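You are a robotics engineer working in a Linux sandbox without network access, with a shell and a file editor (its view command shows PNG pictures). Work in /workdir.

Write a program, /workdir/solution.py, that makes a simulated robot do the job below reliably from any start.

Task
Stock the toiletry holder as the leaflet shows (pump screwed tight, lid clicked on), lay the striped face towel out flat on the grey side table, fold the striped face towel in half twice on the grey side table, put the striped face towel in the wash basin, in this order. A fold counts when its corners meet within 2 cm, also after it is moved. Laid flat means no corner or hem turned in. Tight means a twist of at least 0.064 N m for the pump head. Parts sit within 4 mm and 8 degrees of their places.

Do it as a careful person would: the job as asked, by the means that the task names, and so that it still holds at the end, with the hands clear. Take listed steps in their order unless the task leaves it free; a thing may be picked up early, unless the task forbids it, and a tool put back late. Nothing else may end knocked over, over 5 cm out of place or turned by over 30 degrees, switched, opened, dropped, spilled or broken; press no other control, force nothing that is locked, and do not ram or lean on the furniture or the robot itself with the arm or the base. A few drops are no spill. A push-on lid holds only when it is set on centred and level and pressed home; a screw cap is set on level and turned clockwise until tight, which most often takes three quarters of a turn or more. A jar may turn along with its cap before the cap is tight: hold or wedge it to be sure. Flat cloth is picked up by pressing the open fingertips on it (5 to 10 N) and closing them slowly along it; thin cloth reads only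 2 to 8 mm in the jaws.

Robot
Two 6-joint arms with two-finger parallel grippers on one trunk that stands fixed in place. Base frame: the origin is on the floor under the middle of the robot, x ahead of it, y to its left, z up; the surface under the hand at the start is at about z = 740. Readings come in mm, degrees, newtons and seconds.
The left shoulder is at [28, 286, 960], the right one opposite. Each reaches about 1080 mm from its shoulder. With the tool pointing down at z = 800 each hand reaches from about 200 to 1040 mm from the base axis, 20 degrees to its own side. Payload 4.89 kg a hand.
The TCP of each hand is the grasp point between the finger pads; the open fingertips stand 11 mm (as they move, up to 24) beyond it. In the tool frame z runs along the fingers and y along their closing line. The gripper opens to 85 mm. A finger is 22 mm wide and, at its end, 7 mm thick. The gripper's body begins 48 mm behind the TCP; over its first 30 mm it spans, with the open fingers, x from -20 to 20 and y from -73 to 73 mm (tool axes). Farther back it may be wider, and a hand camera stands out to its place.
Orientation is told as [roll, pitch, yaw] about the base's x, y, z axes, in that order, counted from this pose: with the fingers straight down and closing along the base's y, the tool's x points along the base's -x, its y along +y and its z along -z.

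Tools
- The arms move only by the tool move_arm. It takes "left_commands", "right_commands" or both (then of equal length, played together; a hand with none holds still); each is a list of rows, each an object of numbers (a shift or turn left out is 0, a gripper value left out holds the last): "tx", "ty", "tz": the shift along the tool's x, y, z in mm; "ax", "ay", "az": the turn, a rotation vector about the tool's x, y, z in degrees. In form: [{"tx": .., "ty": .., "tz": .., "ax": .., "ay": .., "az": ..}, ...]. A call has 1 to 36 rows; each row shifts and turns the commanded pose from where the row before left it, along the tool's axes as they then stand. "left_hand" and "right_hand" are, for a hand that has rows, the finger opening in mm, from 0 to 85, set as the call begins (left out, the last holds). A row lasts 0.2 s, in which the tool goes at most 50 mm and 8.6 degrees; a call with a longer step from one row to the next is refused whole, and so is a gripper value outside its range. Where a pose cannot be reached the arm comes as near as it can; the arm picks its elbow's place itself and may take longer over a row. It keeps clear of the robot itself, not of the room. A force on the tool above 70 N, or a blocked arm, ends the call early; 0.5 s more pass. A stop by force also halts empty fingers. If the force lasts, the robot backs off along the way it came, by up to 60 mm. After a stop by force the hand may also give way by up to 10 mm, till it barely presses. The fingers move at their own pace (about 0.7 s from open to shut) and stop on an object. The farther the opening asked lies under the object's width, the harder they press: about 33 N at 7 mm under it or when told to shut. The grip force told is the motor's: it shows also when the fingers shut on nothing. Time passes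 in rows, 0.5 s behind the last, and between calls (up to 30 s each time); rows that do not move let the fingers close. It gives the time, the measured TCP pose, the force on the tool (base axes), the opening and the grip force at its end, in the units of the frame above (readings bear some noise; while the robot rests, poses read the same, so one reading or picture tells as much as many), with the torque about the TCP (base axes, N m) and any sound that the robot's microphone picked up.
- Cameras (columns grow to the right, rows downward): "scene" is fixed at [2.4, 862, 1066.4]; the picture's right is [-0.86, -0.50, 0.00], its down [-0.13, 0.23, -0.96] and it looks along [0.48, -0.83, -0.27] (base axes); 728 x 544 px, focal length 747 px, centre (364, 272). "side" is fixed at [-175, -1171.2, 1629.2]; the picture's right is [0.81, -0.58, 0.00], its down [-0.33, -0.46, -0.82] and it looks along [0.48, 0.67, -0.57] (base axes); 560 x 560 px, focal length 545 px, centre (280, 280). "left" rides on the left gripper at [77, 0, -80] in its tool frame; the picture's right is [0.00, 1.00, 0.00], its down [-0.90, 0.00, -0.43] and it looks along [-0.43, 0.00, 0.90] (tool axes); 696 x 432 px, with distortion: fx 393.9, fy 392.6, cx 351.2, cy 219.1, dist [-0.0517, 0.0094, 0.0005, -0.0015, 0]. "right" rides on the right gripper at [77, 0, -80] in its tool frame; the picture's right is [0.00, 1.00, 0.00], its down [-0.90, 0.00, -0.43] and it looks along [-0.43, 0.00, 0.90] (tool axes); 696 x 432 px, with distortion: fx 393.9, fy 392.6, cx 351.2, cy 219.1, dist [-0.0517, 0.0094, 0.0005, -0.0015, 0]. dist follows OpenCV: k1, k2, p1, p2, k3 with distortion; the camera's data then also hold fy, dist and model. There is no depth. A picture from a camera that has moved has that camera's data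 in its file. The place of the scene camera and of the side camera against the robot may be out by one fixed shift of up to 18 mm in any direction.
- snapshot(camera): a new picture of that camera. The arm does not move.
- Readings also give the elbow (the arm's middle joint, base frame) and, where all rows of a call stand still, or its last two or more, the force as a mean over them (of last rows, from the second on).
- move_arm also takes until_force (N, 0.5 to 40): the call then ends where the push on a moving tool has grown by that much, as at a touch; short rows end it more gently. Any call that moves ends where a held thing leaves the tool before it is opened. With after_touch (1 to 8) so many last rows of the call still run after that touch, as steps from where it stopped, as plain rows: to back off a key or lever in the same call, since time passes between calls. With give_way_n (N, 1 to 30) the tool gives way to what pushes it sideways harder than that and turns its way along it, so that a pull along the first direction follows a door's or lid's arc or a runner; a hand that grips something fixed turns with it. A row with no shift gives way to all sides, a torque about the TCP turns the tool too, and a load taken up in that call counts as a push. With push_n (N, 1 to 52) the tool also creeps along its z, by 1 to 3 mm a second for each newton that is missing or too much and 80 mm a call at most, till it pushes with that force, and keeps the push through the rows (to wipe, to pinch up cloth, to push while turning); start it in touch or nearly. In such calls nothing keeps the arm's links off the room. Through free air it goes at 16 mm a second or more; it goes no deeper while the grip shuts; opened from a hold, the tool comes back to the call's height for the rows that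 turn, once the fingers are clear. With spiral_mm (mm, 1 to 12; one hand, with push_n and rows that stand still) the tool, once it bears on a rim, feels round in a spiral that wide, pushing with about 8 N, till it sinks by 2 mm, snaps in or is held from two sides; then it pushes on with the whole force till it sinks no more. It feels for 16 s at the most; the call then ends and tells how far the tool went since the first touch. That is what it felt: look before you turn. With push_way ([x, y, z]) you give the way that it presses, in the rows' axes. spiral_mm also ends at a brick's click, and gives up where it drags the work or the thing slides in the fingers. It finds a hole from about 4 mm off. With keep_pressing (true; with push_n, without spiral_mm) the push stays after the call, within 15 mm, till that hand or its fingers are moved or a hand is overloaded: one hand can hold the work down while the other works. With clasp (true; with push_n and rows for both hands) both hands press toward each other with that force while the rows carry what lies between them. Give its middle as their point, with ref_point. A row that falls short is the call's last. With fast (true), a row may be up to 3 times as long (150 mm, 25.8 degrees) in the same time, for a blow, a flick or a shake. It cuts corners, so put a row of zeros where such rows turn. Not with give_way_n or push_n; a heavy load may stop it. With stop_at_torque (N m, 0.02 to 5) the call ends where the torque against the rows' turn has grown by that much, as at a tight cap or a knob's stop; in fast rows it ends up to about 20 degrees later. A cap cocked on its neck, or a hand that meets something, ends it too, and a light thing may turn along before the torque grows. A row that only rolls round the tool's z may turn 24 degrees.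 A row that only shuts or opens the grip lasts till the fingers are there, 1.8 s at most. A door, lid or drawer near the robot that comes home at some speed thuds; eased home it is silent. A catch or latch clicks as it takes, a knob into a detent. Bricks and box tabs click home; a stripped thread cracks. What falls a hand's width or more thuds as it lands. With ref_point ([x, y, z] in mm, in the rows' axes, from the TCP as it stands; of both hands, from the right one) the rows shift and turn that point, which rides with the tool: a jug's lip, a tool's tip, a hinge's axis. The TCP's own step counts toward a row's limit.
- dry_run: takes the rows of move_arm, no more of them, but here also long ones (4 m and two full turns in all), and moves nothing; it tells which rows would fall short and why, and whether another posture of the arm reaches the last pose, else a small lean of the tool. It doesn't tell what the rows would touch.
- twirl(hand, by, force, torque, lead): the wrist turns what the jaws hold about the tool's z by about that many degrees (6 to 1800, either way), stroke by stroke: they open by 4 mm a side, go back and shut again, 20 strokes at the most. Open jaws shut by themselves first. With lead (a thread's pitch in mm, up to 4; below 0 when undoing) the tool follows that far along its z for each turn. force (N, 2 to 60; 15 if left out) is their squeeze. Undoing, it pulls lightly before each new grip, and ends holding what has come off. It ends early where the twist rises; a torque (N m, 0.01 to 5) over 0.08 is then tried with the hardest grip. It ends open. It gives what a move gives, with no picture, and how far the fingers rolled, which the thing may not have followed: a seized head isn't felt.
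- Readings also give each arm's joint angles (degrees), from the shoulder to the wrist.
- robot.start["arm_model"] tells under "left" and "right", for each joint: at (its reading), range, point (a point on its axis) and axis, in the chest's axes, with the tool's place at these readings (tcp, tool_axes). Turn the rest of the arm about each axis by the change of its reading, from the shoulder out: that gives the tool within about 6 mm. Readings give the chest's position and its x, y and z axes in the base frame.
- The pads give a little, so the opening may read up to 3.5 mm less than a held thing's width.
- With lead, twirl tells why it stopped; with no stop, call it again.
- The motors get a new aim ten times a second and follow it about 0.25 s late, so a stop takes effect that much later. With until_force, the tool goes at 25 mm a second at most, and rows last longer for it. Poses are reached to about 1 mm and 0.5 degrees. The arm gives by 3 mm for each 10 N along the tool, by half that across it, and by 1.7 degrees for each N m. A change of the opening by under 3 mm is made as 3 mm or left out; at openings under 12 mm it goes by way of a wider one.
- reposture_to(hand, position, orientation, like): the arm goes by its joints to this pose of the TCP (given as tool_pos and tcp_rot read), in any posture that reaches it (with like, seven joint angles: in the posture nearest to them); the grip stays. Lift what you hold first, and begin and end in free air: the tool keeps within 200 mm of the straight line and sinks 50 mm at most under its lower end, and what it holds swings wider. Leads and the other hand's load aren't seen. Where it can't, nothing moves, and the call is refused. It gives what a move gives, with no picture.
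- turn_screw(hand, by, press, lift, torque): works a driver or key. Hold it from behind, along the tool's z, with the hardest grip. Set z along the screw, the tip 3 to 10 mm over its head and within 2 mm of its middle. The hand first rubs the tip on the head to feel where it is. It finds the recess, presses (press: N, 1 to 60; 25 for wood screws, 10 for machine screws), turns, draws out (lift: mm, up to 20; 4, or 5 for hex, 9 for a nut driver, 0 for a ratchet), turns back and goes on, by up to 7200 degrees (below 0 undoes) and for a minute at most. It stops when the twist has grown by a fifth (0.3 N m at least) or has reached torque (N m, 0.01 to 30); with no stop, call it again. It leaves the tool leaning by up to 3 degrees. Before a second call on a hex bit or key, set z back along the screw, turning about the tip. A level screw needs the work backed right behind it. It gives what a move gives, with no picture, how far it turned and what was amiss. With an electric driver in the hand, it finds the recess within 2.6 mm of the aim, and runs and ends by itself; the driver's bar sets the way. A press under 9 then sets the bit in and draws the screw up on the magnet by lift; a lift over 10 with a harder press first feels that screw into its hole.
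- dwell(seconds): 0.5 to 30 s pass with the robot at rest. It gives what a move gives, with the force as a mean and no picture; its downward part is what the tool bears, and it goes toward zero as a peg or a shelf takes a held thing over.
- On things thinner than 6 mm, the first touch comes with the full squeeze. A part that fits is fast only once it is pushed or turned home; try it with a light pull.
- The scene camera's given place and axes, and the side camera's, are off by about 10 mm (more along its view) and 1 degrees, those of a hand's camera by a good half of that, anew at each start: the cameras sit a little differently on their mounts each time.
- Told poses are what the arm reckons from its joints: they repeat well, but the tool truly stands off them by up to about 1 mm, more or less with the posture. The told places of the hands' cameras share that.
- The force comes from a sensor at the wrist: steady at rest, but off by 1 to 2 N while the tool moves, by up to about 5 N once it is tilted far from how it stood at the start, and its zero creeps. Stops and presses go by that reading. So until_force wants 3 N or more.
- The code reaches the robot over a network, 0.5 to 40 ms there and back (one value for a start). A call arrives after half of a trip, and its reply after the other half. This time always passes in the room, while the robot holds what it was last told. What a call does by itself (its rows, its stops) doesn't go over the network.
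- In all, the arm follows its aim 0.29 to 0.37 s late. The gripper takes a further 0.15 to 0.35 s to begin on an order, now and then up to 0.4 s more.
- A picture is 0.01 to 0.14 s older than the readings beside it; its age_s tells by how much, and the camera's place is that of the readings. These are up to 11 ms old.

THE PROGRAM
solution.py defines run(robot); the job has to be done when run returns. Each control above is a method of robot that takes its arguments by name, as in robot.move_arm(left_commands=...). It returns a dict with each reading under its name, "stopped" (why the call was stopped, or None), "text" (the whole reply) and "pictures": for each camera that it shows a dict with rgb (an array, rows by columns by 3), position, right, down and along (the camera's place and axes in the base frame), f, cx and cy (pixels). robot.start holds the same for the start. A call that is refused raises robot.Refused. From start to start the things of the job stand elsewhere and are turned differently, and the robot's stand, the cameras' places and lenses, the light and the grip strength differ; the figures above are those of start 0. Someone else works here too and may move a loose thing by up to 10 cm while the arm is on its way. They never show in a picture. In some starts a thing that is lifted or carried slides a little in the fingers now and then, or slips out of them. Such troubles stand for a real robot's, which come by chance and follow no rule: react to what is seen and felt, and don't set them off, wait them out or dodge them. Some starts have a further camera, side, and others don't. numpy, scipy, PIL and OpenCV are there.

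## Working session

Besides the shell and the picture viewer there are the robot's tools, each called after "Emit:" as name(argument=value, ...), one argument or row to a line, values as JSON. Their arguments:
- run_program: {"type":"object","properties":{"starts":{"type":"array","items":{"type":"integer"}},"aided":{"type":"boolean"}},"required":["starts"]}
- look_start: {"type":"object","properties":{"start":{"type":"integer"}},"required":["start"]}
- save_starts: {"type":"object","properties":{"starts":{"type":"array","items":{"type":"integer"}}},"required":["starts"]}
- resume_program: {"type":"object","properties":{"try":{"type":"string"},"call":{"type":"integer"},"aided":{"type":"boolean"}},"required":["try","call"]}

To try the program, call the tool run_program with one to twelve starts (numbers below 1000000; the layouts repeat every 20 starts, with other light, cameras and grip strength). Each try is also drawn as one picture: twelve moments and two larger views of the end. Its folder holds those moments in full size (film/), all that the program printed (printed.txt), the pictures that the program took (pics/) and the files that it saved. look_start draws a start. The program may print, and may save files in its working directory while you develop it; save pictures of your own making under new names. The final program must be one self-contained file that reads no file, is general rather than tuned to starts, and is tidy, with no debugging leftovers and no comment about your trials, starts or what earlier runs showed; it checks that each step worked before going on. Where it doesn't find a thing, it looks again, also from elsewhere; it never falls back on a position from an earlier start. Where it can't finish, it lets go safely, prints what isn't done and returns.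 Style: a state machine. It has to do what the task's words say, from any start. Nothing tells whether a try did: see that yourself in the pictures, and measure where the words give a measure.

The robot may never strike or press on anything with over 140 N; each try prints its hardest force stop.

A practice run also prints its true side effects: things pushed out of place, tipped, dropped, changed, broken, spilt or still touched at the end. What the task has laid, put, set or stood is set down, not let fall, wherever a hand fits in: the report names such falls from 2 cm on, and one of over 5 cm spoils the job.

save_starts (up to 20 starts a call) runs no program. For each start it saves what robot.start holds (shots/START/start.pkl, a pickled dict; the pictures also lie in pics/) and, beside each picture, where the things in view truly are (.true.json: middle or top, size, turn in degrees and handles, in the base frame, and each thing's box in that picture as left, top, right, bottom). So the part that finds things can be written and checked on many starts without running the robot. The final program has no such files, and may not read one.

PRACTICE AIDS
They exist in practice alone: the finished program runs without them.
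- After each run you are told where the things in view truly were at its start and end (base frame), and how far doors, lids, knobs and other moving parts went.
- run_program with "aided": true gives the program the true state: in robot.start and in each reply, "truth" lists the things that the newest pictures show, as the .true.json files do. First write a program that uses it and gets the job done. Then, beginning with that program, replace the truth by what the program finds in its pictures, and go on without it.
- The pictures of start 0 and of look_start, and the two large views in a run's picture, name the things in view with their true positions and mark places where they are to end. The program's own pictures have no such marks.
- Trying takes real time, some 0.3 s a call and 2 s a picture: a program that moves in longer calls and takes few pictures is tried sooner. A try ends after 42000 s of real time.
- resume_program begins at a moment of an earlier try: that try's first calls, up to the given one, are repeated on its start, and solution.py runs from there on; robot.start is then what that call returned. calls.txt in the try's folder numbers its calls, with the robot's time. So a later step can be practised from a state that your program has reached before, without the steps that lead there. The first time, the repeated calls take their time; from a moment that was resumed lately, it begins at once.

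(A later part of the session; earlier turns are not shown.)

```bash
cd /workdir && cat prog/70_towel.py
```

```text
SIDES = {'left': 1, 'right': -1}

# A pinch: the opening of the fingers, how far inside the hem their middle is, and how far they lean.
Pinch = collections.namedtuple('Pinch', 'opening inset tilt')
P = dict(along=Pinch(40, 10, 9), athwart=Pinch(40, 14, 0), long=Pinch(44, 14, 0), drop1=(24, 0, 16, 95), aside=10,
         short=Pinch(50, 16, 6), flop2=34, drop2=(30, 20, 28, 145), stow=Pinch(60, 22, 12), stow_at=60, press=8, heap=Pinch(40, 10, 9), trials=0, lays=0, near=0.03,
         lean=(0, 18, 90), stow_open=40, brush=210)


def reach_of(pinch):
    """The length of cloth between the hem and the inner fingertip."""
    return pinch.inset + pinch.opening / 2


def pinch_pose(point, inward, yaw, pinch):
    """The tool's pose with the outer fingertip on the table beside the hem, and the inner one over the cloth."""
    tip = point + pinch.inset * inward
    tip[2] = TABLE_TOP + (pinch.opening / 2 + 7) * math.sin(math.radians(pinch.tilt))
    return turn(-pinch.tilt * across(inward), tip) @ backed(tool_pose(tip, yaw), finger_reach(pinch.opening))


def tip_pose(point, height, yaw, opening=4.0, lean=np.zeros(3)):
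    """The tool's pose with its fingertips at a height over a point of the table."""
    tip = vec(point[0], point[1], TABLE_TOP + height)
    return turn(across(lean), tip) @ backed(tool_pose(tip, yaw), finger_reach(opening))


def arc(start, end, rise, height, yaw, tilt):
    """The poses that carry a pinched hem over the cloth and down to a height."""
    way = (end - start) * (1, 1, 0)
    return [tip_pose(start + part * way, lift * rise + part * height, yaw, lean=tilt * part * unit(way))
            for part, lift in ((0.07, 0.37), (0.25, 0.82), (0.5, 0.93), (0.78, 0.42), (0.93, 0.13), (1, 0))]


class Job(Stocking):
    """Adds the states that deal with the towel."""

    def __init__(self, robot):
        super().__init__(robot)
        self.spot = self.basin_home = self.outward = None
        self.tried, self.bunched = [], []
        self.lays = 0

    def move_both(self, ways, **options):
        if P.get('split'):
            for poses in zip(*ways.values()):
                stopped = self.hands.follow({hand: [pose] for hand, pose in zip(ways, poses)}, **options)
                if stopped:
                    break
        else:
            stopped = self.hands.follow(ways, **options)
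        if stopped:
            raise Setback(f'a hand was stopped: {stopped}')

    def towel_view(self, hand):
        """A picture without the leaflet, whose drawings have the towel's colour."""
        view = self.hands.snapshot(hand)
        face = [(0, y, z) for y in np.linspace(-222, 222, 9) for z in np.linspace(0, 310, 9)]
        view.blank(carry(self.scene.poses['leaflet'], face))
        return view

    def outline(self, views, height=CLOTH_TOP):
        middle = self.scene.table[:2, 3]
        return Outline(views, (middle - TABLE_SIZE / 2 + 8, middle + TABLE_SIZE / 2 - 8), height)

    def look_down(self, centre, distance):
        """A picture from each hand that can get over its side of a place."""
        goals = {}
        for hand, side in SIDES.items():
            self.rise(hand, 900)
            poses = (viewpoint(centre + side * 130 * Y, distance, 0, pitch) for pitch in (20, 10, 0))
            goals[hand] = next((pose for pose in poses if self.hands.arms[hand].strain(pose) < 2), PARKED[hand])
        self.fly(**goals)
        return [self.towel_view(hand) for hand in HANDS if goals[hand] is not PARKED[hand]]

    def see_towel(self, centre, distance=430, level=CLOTH_TOP):
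        """The towel's outline; if a part of it is not in sight, the hands look from other places too."""
        views = []
        for aside in (-20, -70, 60):
            views += self.look_down(centre + aside * X, distance)
            towel = self.outline(views, level)
            if towel.whole:
                break
            centre, distance = towel.middle if towel.area > 2000 else self.spot, distance + 40
        if towel.area < 8000:
            raise Setback('the towel was not found')
        note('  towel', towel.whole, towel.area, towel.corners()[:, :2].round(1).tolist(), round(towel.unevenness(), 1))
        return towel

    def map_towel(self):
        scene = self.scene
        self.rise()
        self.fly(left=PARKED['left'])
        views = self.look_round(carry(scene.table, (-110, -220, 0)), 400, ((-70, 10), (0, -10), (0, 35), (70, 10)), 'right')
        views += self.look_round(carry(scene.table, (-110, -330, 0)), 420, [(0, 15)], 'right')
        self.hands.calibrate('right', views)
        basin, share = find_basin(views, scene.table)
        note('  basin', place_of(basin), heading(basin[:3, 0]), share)
        scene.poses['basin'] = self.basin_home = basin
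        near = scene.table[0, 3] - TABLE_SIZE[0] / 2
        x = near + np.clip(scene.poses['leaflet'][0, 3] - near - TOWEL_WIDTH - 68, 25, 105) + TOWEL_WIDTH / 2
        rims = np.vstack([carry(scene.board, ring(160, 120, 0, 10)[0]), carry(scene.poses['holder'], ring(110, 48, 0, 10)[0])])
        rims = np.vstack([rims, *(carry(scene.poses[name], SHAPES[name].shell(0, 50)) for name in SEATS if name in scene.poses)])
        left = rims[np.abs(rims[:, 0] - x) < TOWEL_WIDTH / 2 + 50, 1].min()
        wanted = left - 30 - TOWEL_LENGTH - 80 - 105
        y = min(max(wanted, scene.table[1, 3] - TABLE_SIZE[1] / 2 + 50), basin[1, 3])
        self.spot = vec(x, left - 30 - TOWEL_LENGTH / 2 + np.clip(y - wanted - 20, -30, 60) / 3, TABLE_TOP)
        note('  room', self.spot, wanted - basin[1, 3], y - basin[1, 3])
        if y < basin[1, 3] - 5:
            self.slide_basin(vec(basin[0, 3], y, TABLE_TOP))
        scene.heaps = scene.heaps[:1]
        return 'spread'

    def slide_basin(self, goal):
        """Pushes the basin by its right wall with two fingers, which also set it straight."""
        hands, basin = self.hands, self.scene.poses['basin']
        away = goal[1] < basin[1, 3]
        start = carry(basin, (0, -105 + (45 if away else -36), 0))
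        end = goal + (-105 + (14 if away else -11)) * Y
        ways = [[tip_pose(start, 150, yaw, 85), tip_pose(start, 32, yaw, 85), tip_pose(end, 32, yaw, 85)] for yaw in (-90, 90)]
        over, down, pushed = min(ways, key=lambda way: sum(map(hands.arms['right'].strain, way)))
        self.fly(right=over)
        self.move(raised(down, 35), hand='right')
        if hands.go(down, hand='right', step=5, until_force=6):
            raise Setback('the fingers met the rim of the basin')
        stopped = hands.go(pushed, hand='right', step=10, until_force=20)
        note('  pushed', stopped, hands.force('right'))
        self.move(shift((6 if away else -6) * Y) @ hands.pose('right'), raised(hands.pose('right'), 120), hand='right')
        self.scene.poses['basin'] = shift(goal)

    def clearance(self, hand, tool, opening):
        """How far a hand that pinches there stays from the things; negative if it cannot get there."""
        if max(self.hands.arms[hand].strain(raised(tool, height)) for height in (0, 130)) == math.inf:
            return -1.0
        return Bodies(self.scene.things()).gaps(carry(tool, hand_points(opening))).min()

    def pinch(self, tools, marks, opening, level=CLOTH_TOP, force=7):
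        """Presses the open fingertips on the cloth and closes them; returns the hands that have caught it.

        On the way down each hand checks that its mark, a tip of the outline, is still in its place.
        """
        hands = self.hands
        idle = {hand: PARKED[hand] for hand in HANDS if hand not in tools}
        if isinstance(opening, dict):
            hands.send({hand: [STILL] for hand in tools}, **{hand + '_hand': float(width) for hand, width in opening.items()})
            opening = None
        self.fly(opening, **idle, **{hand: raised(tool, 130) for hand, tool in tools.items()})
        self.tried += marks.values()
        for hand in tools:
            if not hands.arrived(raised(tools[hand], 130), hand):
                raise Setback('a hand fell short of the towel')
            offsets = [(tip.place - marks[hand]) * (1, 1, 0) for tip in self.outline([self.towel_view(hand)], level).tips()]
            offset = min(offsets, key=norm, default=100 * X)
            note('  hover', hand, offset[:2].round(1))
            if norm(offset) > 22:
                raise Setback('the towel is not where it was')
            tools[hand] = shift(offset) @ tools[hand]
        self.move_both({hand: [raised(tool, 45)] for hand, tool in tools.items()})
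        landing = dict(tools)
        for _ in tools:
            if landing and hands.follow({hand: [raised(tool, 3)] for hand, tool in landing.items()}, step=5, until_force=4):
                del landing[max(landing, key=lambda hand: hands.force(hand)[2])]
            else:
                break
        hands.send({hand: [STILL] * 3 for hand in tools}, push_n=force)
        hands.send({hand: [STILL] for hand in tools}, 0, push_n=force)
        note('  pinched', [(hands.width(hand), (place_of(hands.pose(hand)) - place_of(tool)).round(1).tolist()) for hand, tool in tools.items()])
        return self.holders(tools)

    def holders(self, names=HANDS):
        return [hand for hand in names if 1 < self.hands.width(hand) < 28]

    def let_go(self, names, opening=30):
        hands = self.hands
        note('  let go', [(hands.width(hand), place_of(hands.pose(hand)).tolist(), hands.force(hand).tolist()) for hand in names])
        hands.send({hand: [STILL] for hand in names}, opening)
        hands.follow({hand: [raised(hands.pose(hand), 70)] for hand in names}, step=14)

    def tries_at(self, tip):
        return sum(norm(place - tip.place) < 20 for place in self.tried)

    def tip_pinch(self, hand, tip, heaped):
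        """The kind of pinch for a tip of the outline and the tool's pose, or None if there is no room for it.

        The fingers close toward the tip; after two misses they close athwart.
        """
        side, tries = SIDES[hand], self.tries_at(tip)
        pinch = P['heap'] if heaped and not tip.plain else P['along']
        ways = [(pinch._replace(inset=pinch.inset + 3 * (tries % 3)), twist, twist) for twist in (0, 15, -15, 30, -30, 45, -45)]
        for half_turn, (pinch, twist, closing) in itertools.product((0, 180), [(P['athwart'], 0, 90)] * (tries % 3 == 2) + ways):
            inward = carry(turn(twist * Z), tip.inward)
            point = tip.place + 17 * (tip.inward - (tip.inward @ inward) * inward)
            yaw = side * (heading(tip.inward) + closing + 90) % 180
            yaw -= math.copysign(half_turn, yaw - 60)
            tool = pinch_pose(point, inward, side * yaw, pinch)
            if abs(yaw - 60) < 121 and self.clearance(hand, tool, pinch.opening) > 4:
                return pinch, tool
        return None

    def choose_tips(self, towel):
        """The tips that are most likely the ends of a long hem, or else one tip; and how to pinch them."""
        tips = towel.tips()
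        note('  tips', [(*tip.place[:2].round().tolist(), round(heading(tip.inward)), tip.plain) for tip in tips])

        def cost(choice):
            places = [tip.place for tip in choice.values()]
            excess = norm(places[0] - places[-1]) - TOWEL_LENGTH
            doubts = sum(25 * (not tip.plain) + 12 * self.tries_at(tip) for tip in choice.values())
            return max(2 * excess - 20, -0.6 * excess, 0) + doubts + P['near'] * np.mean(places, 0)[0]

        choices = [dict(zip(HANDS, pair)) for pair in itertools.permutations(tips, 2)
                   if pair[0].place[1] - pair[1].place[1] > max(0.9 * abs(pair[0].place[0] - pair[1].place[0]), 170)]
        choices += [{hand: tip} for hand in HANDS for tip in tips if SIDES[hand] * (tip.place - self.spot)[1] > -60]
        for choice in sorted(choices, key=cost):
            pinches = {hand: self.tip_pinch(hand, tip, towel.area < 45000) for hand, tip in choice.items()}
            if all(pinches.values()) and (len(pinches) == 1 or hands_apart(*(tool for _, tool in pinches.values()))):
                return choice, pinches
        raise Setback('no corner of the towel can be pinched')

    def spread(self):
        """Looks whether the towel lies flat; if not, takes it up by its corners."""
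        towel = self.see_towel(self.spot)
        if towel.whole and towel.unevenness() < 10 + min(max(self.lays - 3, 0), 3) and self.lays >= P['lays']:
            return 'fold_long'
        if self.lays > 3:
            return 'done'
        tips, pinches = self.choose_tips(towel)
        self.bunched = [hand for hand, (pinch, _) in pinches.items() if pinch is P['athwart']]
        tools = {hand: tool for hand, (_, tool) in pinches.items()}
        note('  chosen', {hand: (*tip.place[:2].round().tolist(), round(heading(tools[hand][:3, 1]) - 90)) for hand, tip in tips.items()}, self.bunched)
        caught = self.pinch(tools, {hand: tip.place for hand, tip in tips.items()}, {hand: pinch.opening for hand, (pinch, _) in pinches.items()})
        if len(caught) < len(tools):
            self.let_go(tools)
            raise Setback('a corner was missed')
        self.tried = []
        return 'lay' if len(caught) == 2 else 'trail'

    def lay(self):
        """Lifts the towel by two corners, draws it taut and lays it down toward the robot."""
        hands = self.hands

        def pair_at(x, half, height):
            return {hand: tip_pose(self.spot + (x + 80 * (hand in self.bunched and x < 0), side * half, 0), height, 60 * side)
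                    for hand, side in SIDES.items()}

        def half_span():
            return norm(place_of(hands.pose('left')) - place_of(hands.pose('right'))) / 2

        far, near = TOWEL_WIDTH / 2, -TOWEL_WIDTH / 2
        half = max(half_span() - 12, 115)
        hands.follow({hand: [raised(hands.pose(hand), 100), pose] for hand, pose in pair_at(far + 45, half, 285).items()}, step=35)
        for _ in range(3):
            if len(self.holders()) == 2 and hands.force('right')[1] - hands.force('left')[1] < 2.5:
                hands.follow({hand: [pose] for hand, pose in pair_at(far + 45, 255, 285).items()}, step=3, until_force=3)
                note('  stretched', round(2 * half_span()), hands.force('left'), hands.force('right'))
        note('  taut', round(2 * half_span()), hands.force('left'), hands.force('right'), hands.width('left'), hands.width('right'))
        if len(self.holders()) < 2 or half_span() < 160:
            return 'trail'
        way = []
        if P['brush']:
            turning = max(near + 50, 400 - self.spot[0])
            way = [(far + 15, 265), (far - 30, P['brush']), (turning + 40, P['brush']), (turning, 310), (far + 45, 300), (far + 45, 285)]
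        way += [(far + 15, 270), (far - 30, 240), (near + 60, 50), (near + 25, 19), (near + 5, 7)]
        way = [pair_at(x, half_span() - 3, height) for x, height in way]
        if hands.follow({hand: [poses[hand] for poses in way] for hand in HANDS}, step=30) and hands.pose()[2, 3] > 820:
            return 'trail'
        self.let_go(HANDS, 24)
        self.lays += 1
        return 'spread'

    def trail(self):
        """Lets the towel hang from one hand, and draws it out on the table so that its corners show."""
        hands = self.hands
        for hand in self.holders()[:1]:
            side, other = SIDES[hand], HANDS[hand == 'left']
            hands.grip(60, other)
            self.rise(other, 1050)
            self.fly(**{other: PARKED[other]})
            start, end = self.spot + (70, -side * 130, 0), self.spot + (-110, side * 195, 0)
            way = [tip_pose(start + part * (end - start), height, 60 * side, lean=lean * unit(end - start))
                   for part, height, lean in ((0, 460, 35), (0.1, 410, 30), (0.9, 45, 0), (1, 7, 0))]
            note('  trail', [round(hands.arms[hand].strain(pose), 1) for pose in way])
            way = [pose for pose in way if hands.arms[hand].strain(pose) < math.inf]
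            self.rise(hand, 860)
            self.move(*way, hand=hand, step=35)
            self.let_go([hand], 24)
        self.lays += 1
        return 'spread'

    def fold_over(self, ends, pinch, flop, drop, level):
        """Carries each hand's point of the hem over to its mate.

        `ends` gives for each hand: its point and the mate, the corners next to them, and the hand's yaw.
        """
        hands = self.hands
        opening, tilt, height, rise = drop
        ways = {hand: unit(end - start) for hand, (start, end, *_) in ends.items()}
        tools = {hand: pinch_pose(start, ways[hand], yaw, pinch) for hand, (start, *_, yaw) in ends.items()}
        note('  clear', [round(self.clearance(hand, tool, pinch.opening)) for hand, tool in tools.items()])
        if len(self.pinch(tools, {hand: end[2] for hand, end in ends.items()}, pinch.opening, level)) < len(tools):
            self.let_go(tools)
            raise Setback('the hem was missed')
        starts = {hand: place_of(hands.pose(hand)) for hand in ends}
        goals = {hand: end - (flop + 0.38 * pinch.opening) * ways[hand] for hand, (_, end, *_) in ends.items()}
        self.move_both({hand: arc(starts[hand], goals[hand], rise, height, ends[hand][-1], tilt)[:4] for hand in ends}, step=30)
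        for hand, (_, end, _, mate, _) in ends.items():
            points = self.outline([self.towel_view(hand)], level).points - mate
            ahead, aside = points @ ways[hand], points @ unit(end - mate - (end - mate) @ ways[hand] * ways[hand])
            hem = ahead[(np.abs(ahead) < 45) & (aside > 18) & (aside < 60)]
            note('  mate', hand, mate[:2], len(hem), len(hem) and (np.median(hem) * ways[hand])[:2])
            if len(hem) > 20:
                goals[hand] = end + (np.median(hem) - (end - mate) @ ways[hand] - flop) * ways[hand]
        self.move_both({hand: arc(starts[hand], goals[hand], rise, height, ends[hand][-1], tilt)[4:] for hand in ends}, step=15)
        self.let_go(ends, opening)

    def fold_long(self):
        """Lays the far hem on the near one."""
        near_left, near_right, far_right, far_left = self.see_towel(self.spot).corners()
        hem = unit(far_left + near_left - far_right - near_right)
        middle = (near_left + near_right) / 2 - P['aside'] * hem
        half = norm(far_left - far_right) / 2 - 16
        ends = {}
        for hand, far, near in (('left', far_left, near_left), ('right', far_right, near_right)):
            side = SIDES[hand]
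            ends[hand] = far - 16 * side * hem, middle + side * half * unit(near_left - near_right), far, near, heading(hem) - 90 + 90 * side
        self.fold_over(ends, P['long'], reach_of(P['long']), P['drop1'], CLOTH_TOP)
        return 'fold_short'

    def fold_short(self):
        """Lays the left end on the right one."""
        near_left, near_right, far_right, far_left = self.see_towel(self.spot - 68 * X, 350, FOLDED_TOP).corners()
        along = unit(near_right - near_left)
        start, end = near_left + 64 * unit(far_left - near_left), near_right + 66 * unit(far_right - near_right)
        yaw = heading(along) + 90
        poses = arc(start, end, P['drop2'][3], P['drop2'][2], yaw, P['drop2'][1])
        strains = {hand: max(self.hands.arms[hand].strain(pose) for pose in poses) for hand in HANDS}
        note('  strains', strains)
        hand = min(strains, key=lambda hand: strains[hand] + (hand == 'right'))
        self.fold_over({hand: (start, end, near_left, near_right, yaw)}, P['short'], P['flop2'], P['drop2'], FOLDED_TOP)
        return 'stow'

    def take_packet(self, towel):
        """Pinches the folded towel at its crease and peels it off the table."""
        near_left, near_right, far_right, far_left = towel.corners()
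        inward = unit(near_right + far_right - near_left - far_left)
        start, yaw = near_left + P['stow_at'] * unit(far_left - near_left), heading(inward) + 90
        tools = {'right': pinch_pose(start, inward, yaw, P['stow'])}
        note('  clear', round(self.clearance('right', tools['right'], P['stow'].opening)))
        if not self.pinch(tools, {'right': near_left}, P['stow'].opening, PACKET_TOP, P['press']):
            raise Setback('the crease was missed')
        start = place_of(self.hands.pose('right'))
        self.move_both({'right': [tip_pose(start + run * inward, height, yaw) for run, height in ((8, 50), (50, 130), (80, 190), (80, 240))]}, step=30)

    def packet_way(self, place, outward):
        """The poses that draw the hanging towel down on a place, with its crease pointing `outward`."""
        lean, height, end = P['lean']
        way = [(-125, 240, 0), (-125, 195, 0), (-105, 165, 0), (-70, 130, 0), (end - 75, 55, lean / 2), (end - 35, height + 8, lean), (end, height, lean)]
        return [tip_pose(place + run * outward, height + place[2] - TABLE_TOP, heading(outward) - 90, 14, lean * outward) for run, height, lean in way]

    def lay_packet(self, way):
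        hands = self.hands
        self.move(*hands.arms['right'].sweep(hands.pose('right'), way[0], 4), hand='right', step=30, rest=3)
        self.move_both({'right': way[1:]}, step=22)
        note('  let go', hands.width('right'), place_of(hands.pose('right')), hands.force('right'))
        hands.grip(P['stow_open'], 'right')
        self.move_both({'right': [backed(way[-1], 60), raised(backed(way[-1], 60), 60)]}, step=12)

    def stow(self):
        """Lays the folded towel lengthwise in the basin."""
        scene, hands = self.scene, self.hands
        towel = self.see_towel(self.spot - (68, 100, 0), 350, PACKET_TOP)
        if P['trials']:
            P['trials'] -= 1
            self.take_packet(towel)
            self.lay_packet(self.packet_way(self.spot + (-50, -80, 0), Y))
            return 'stow'
        basin, share = find_basin(towel.views + self.look_round(place_of(scene.poses['basin']), 400, [(0, 15)], 'right'), scene.table)
        note('  basin', place_of(basin), heading(basin[:3, 0]), share)
        scene.poses['basin'] = basin
        self.take_packet(towel)
        bodies = scene.bodies()

        def cost(way):
            gap = min(bodies.gaps(carry(pose, hand_points(40))).min() for pose in way)
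            note('  way', [round(float(hands.arms['right'].strain(pose)), 1) for pose in way], gap)
            return max(map(hands.arms['right'].strain, way)) + max(12 - gap, 0)

        self.lay_packet(min((self.packet_way(carry(basin, (0, 0, 4)), side * basin[:3, 0]) for side in (-1, 1)), key=cost))
        return 'finish'

    def finish(self):
        basin = self.scene.poses['basin']
        views = self.look_round(place_of(basin), 300, [(0, 20)], 'right')
        return 'done'


def hands_apart(left, right):
    return Bodies([(hand_shape(45), left)]).gaps(carry(right, hand_points(45))).min() >= 20
```

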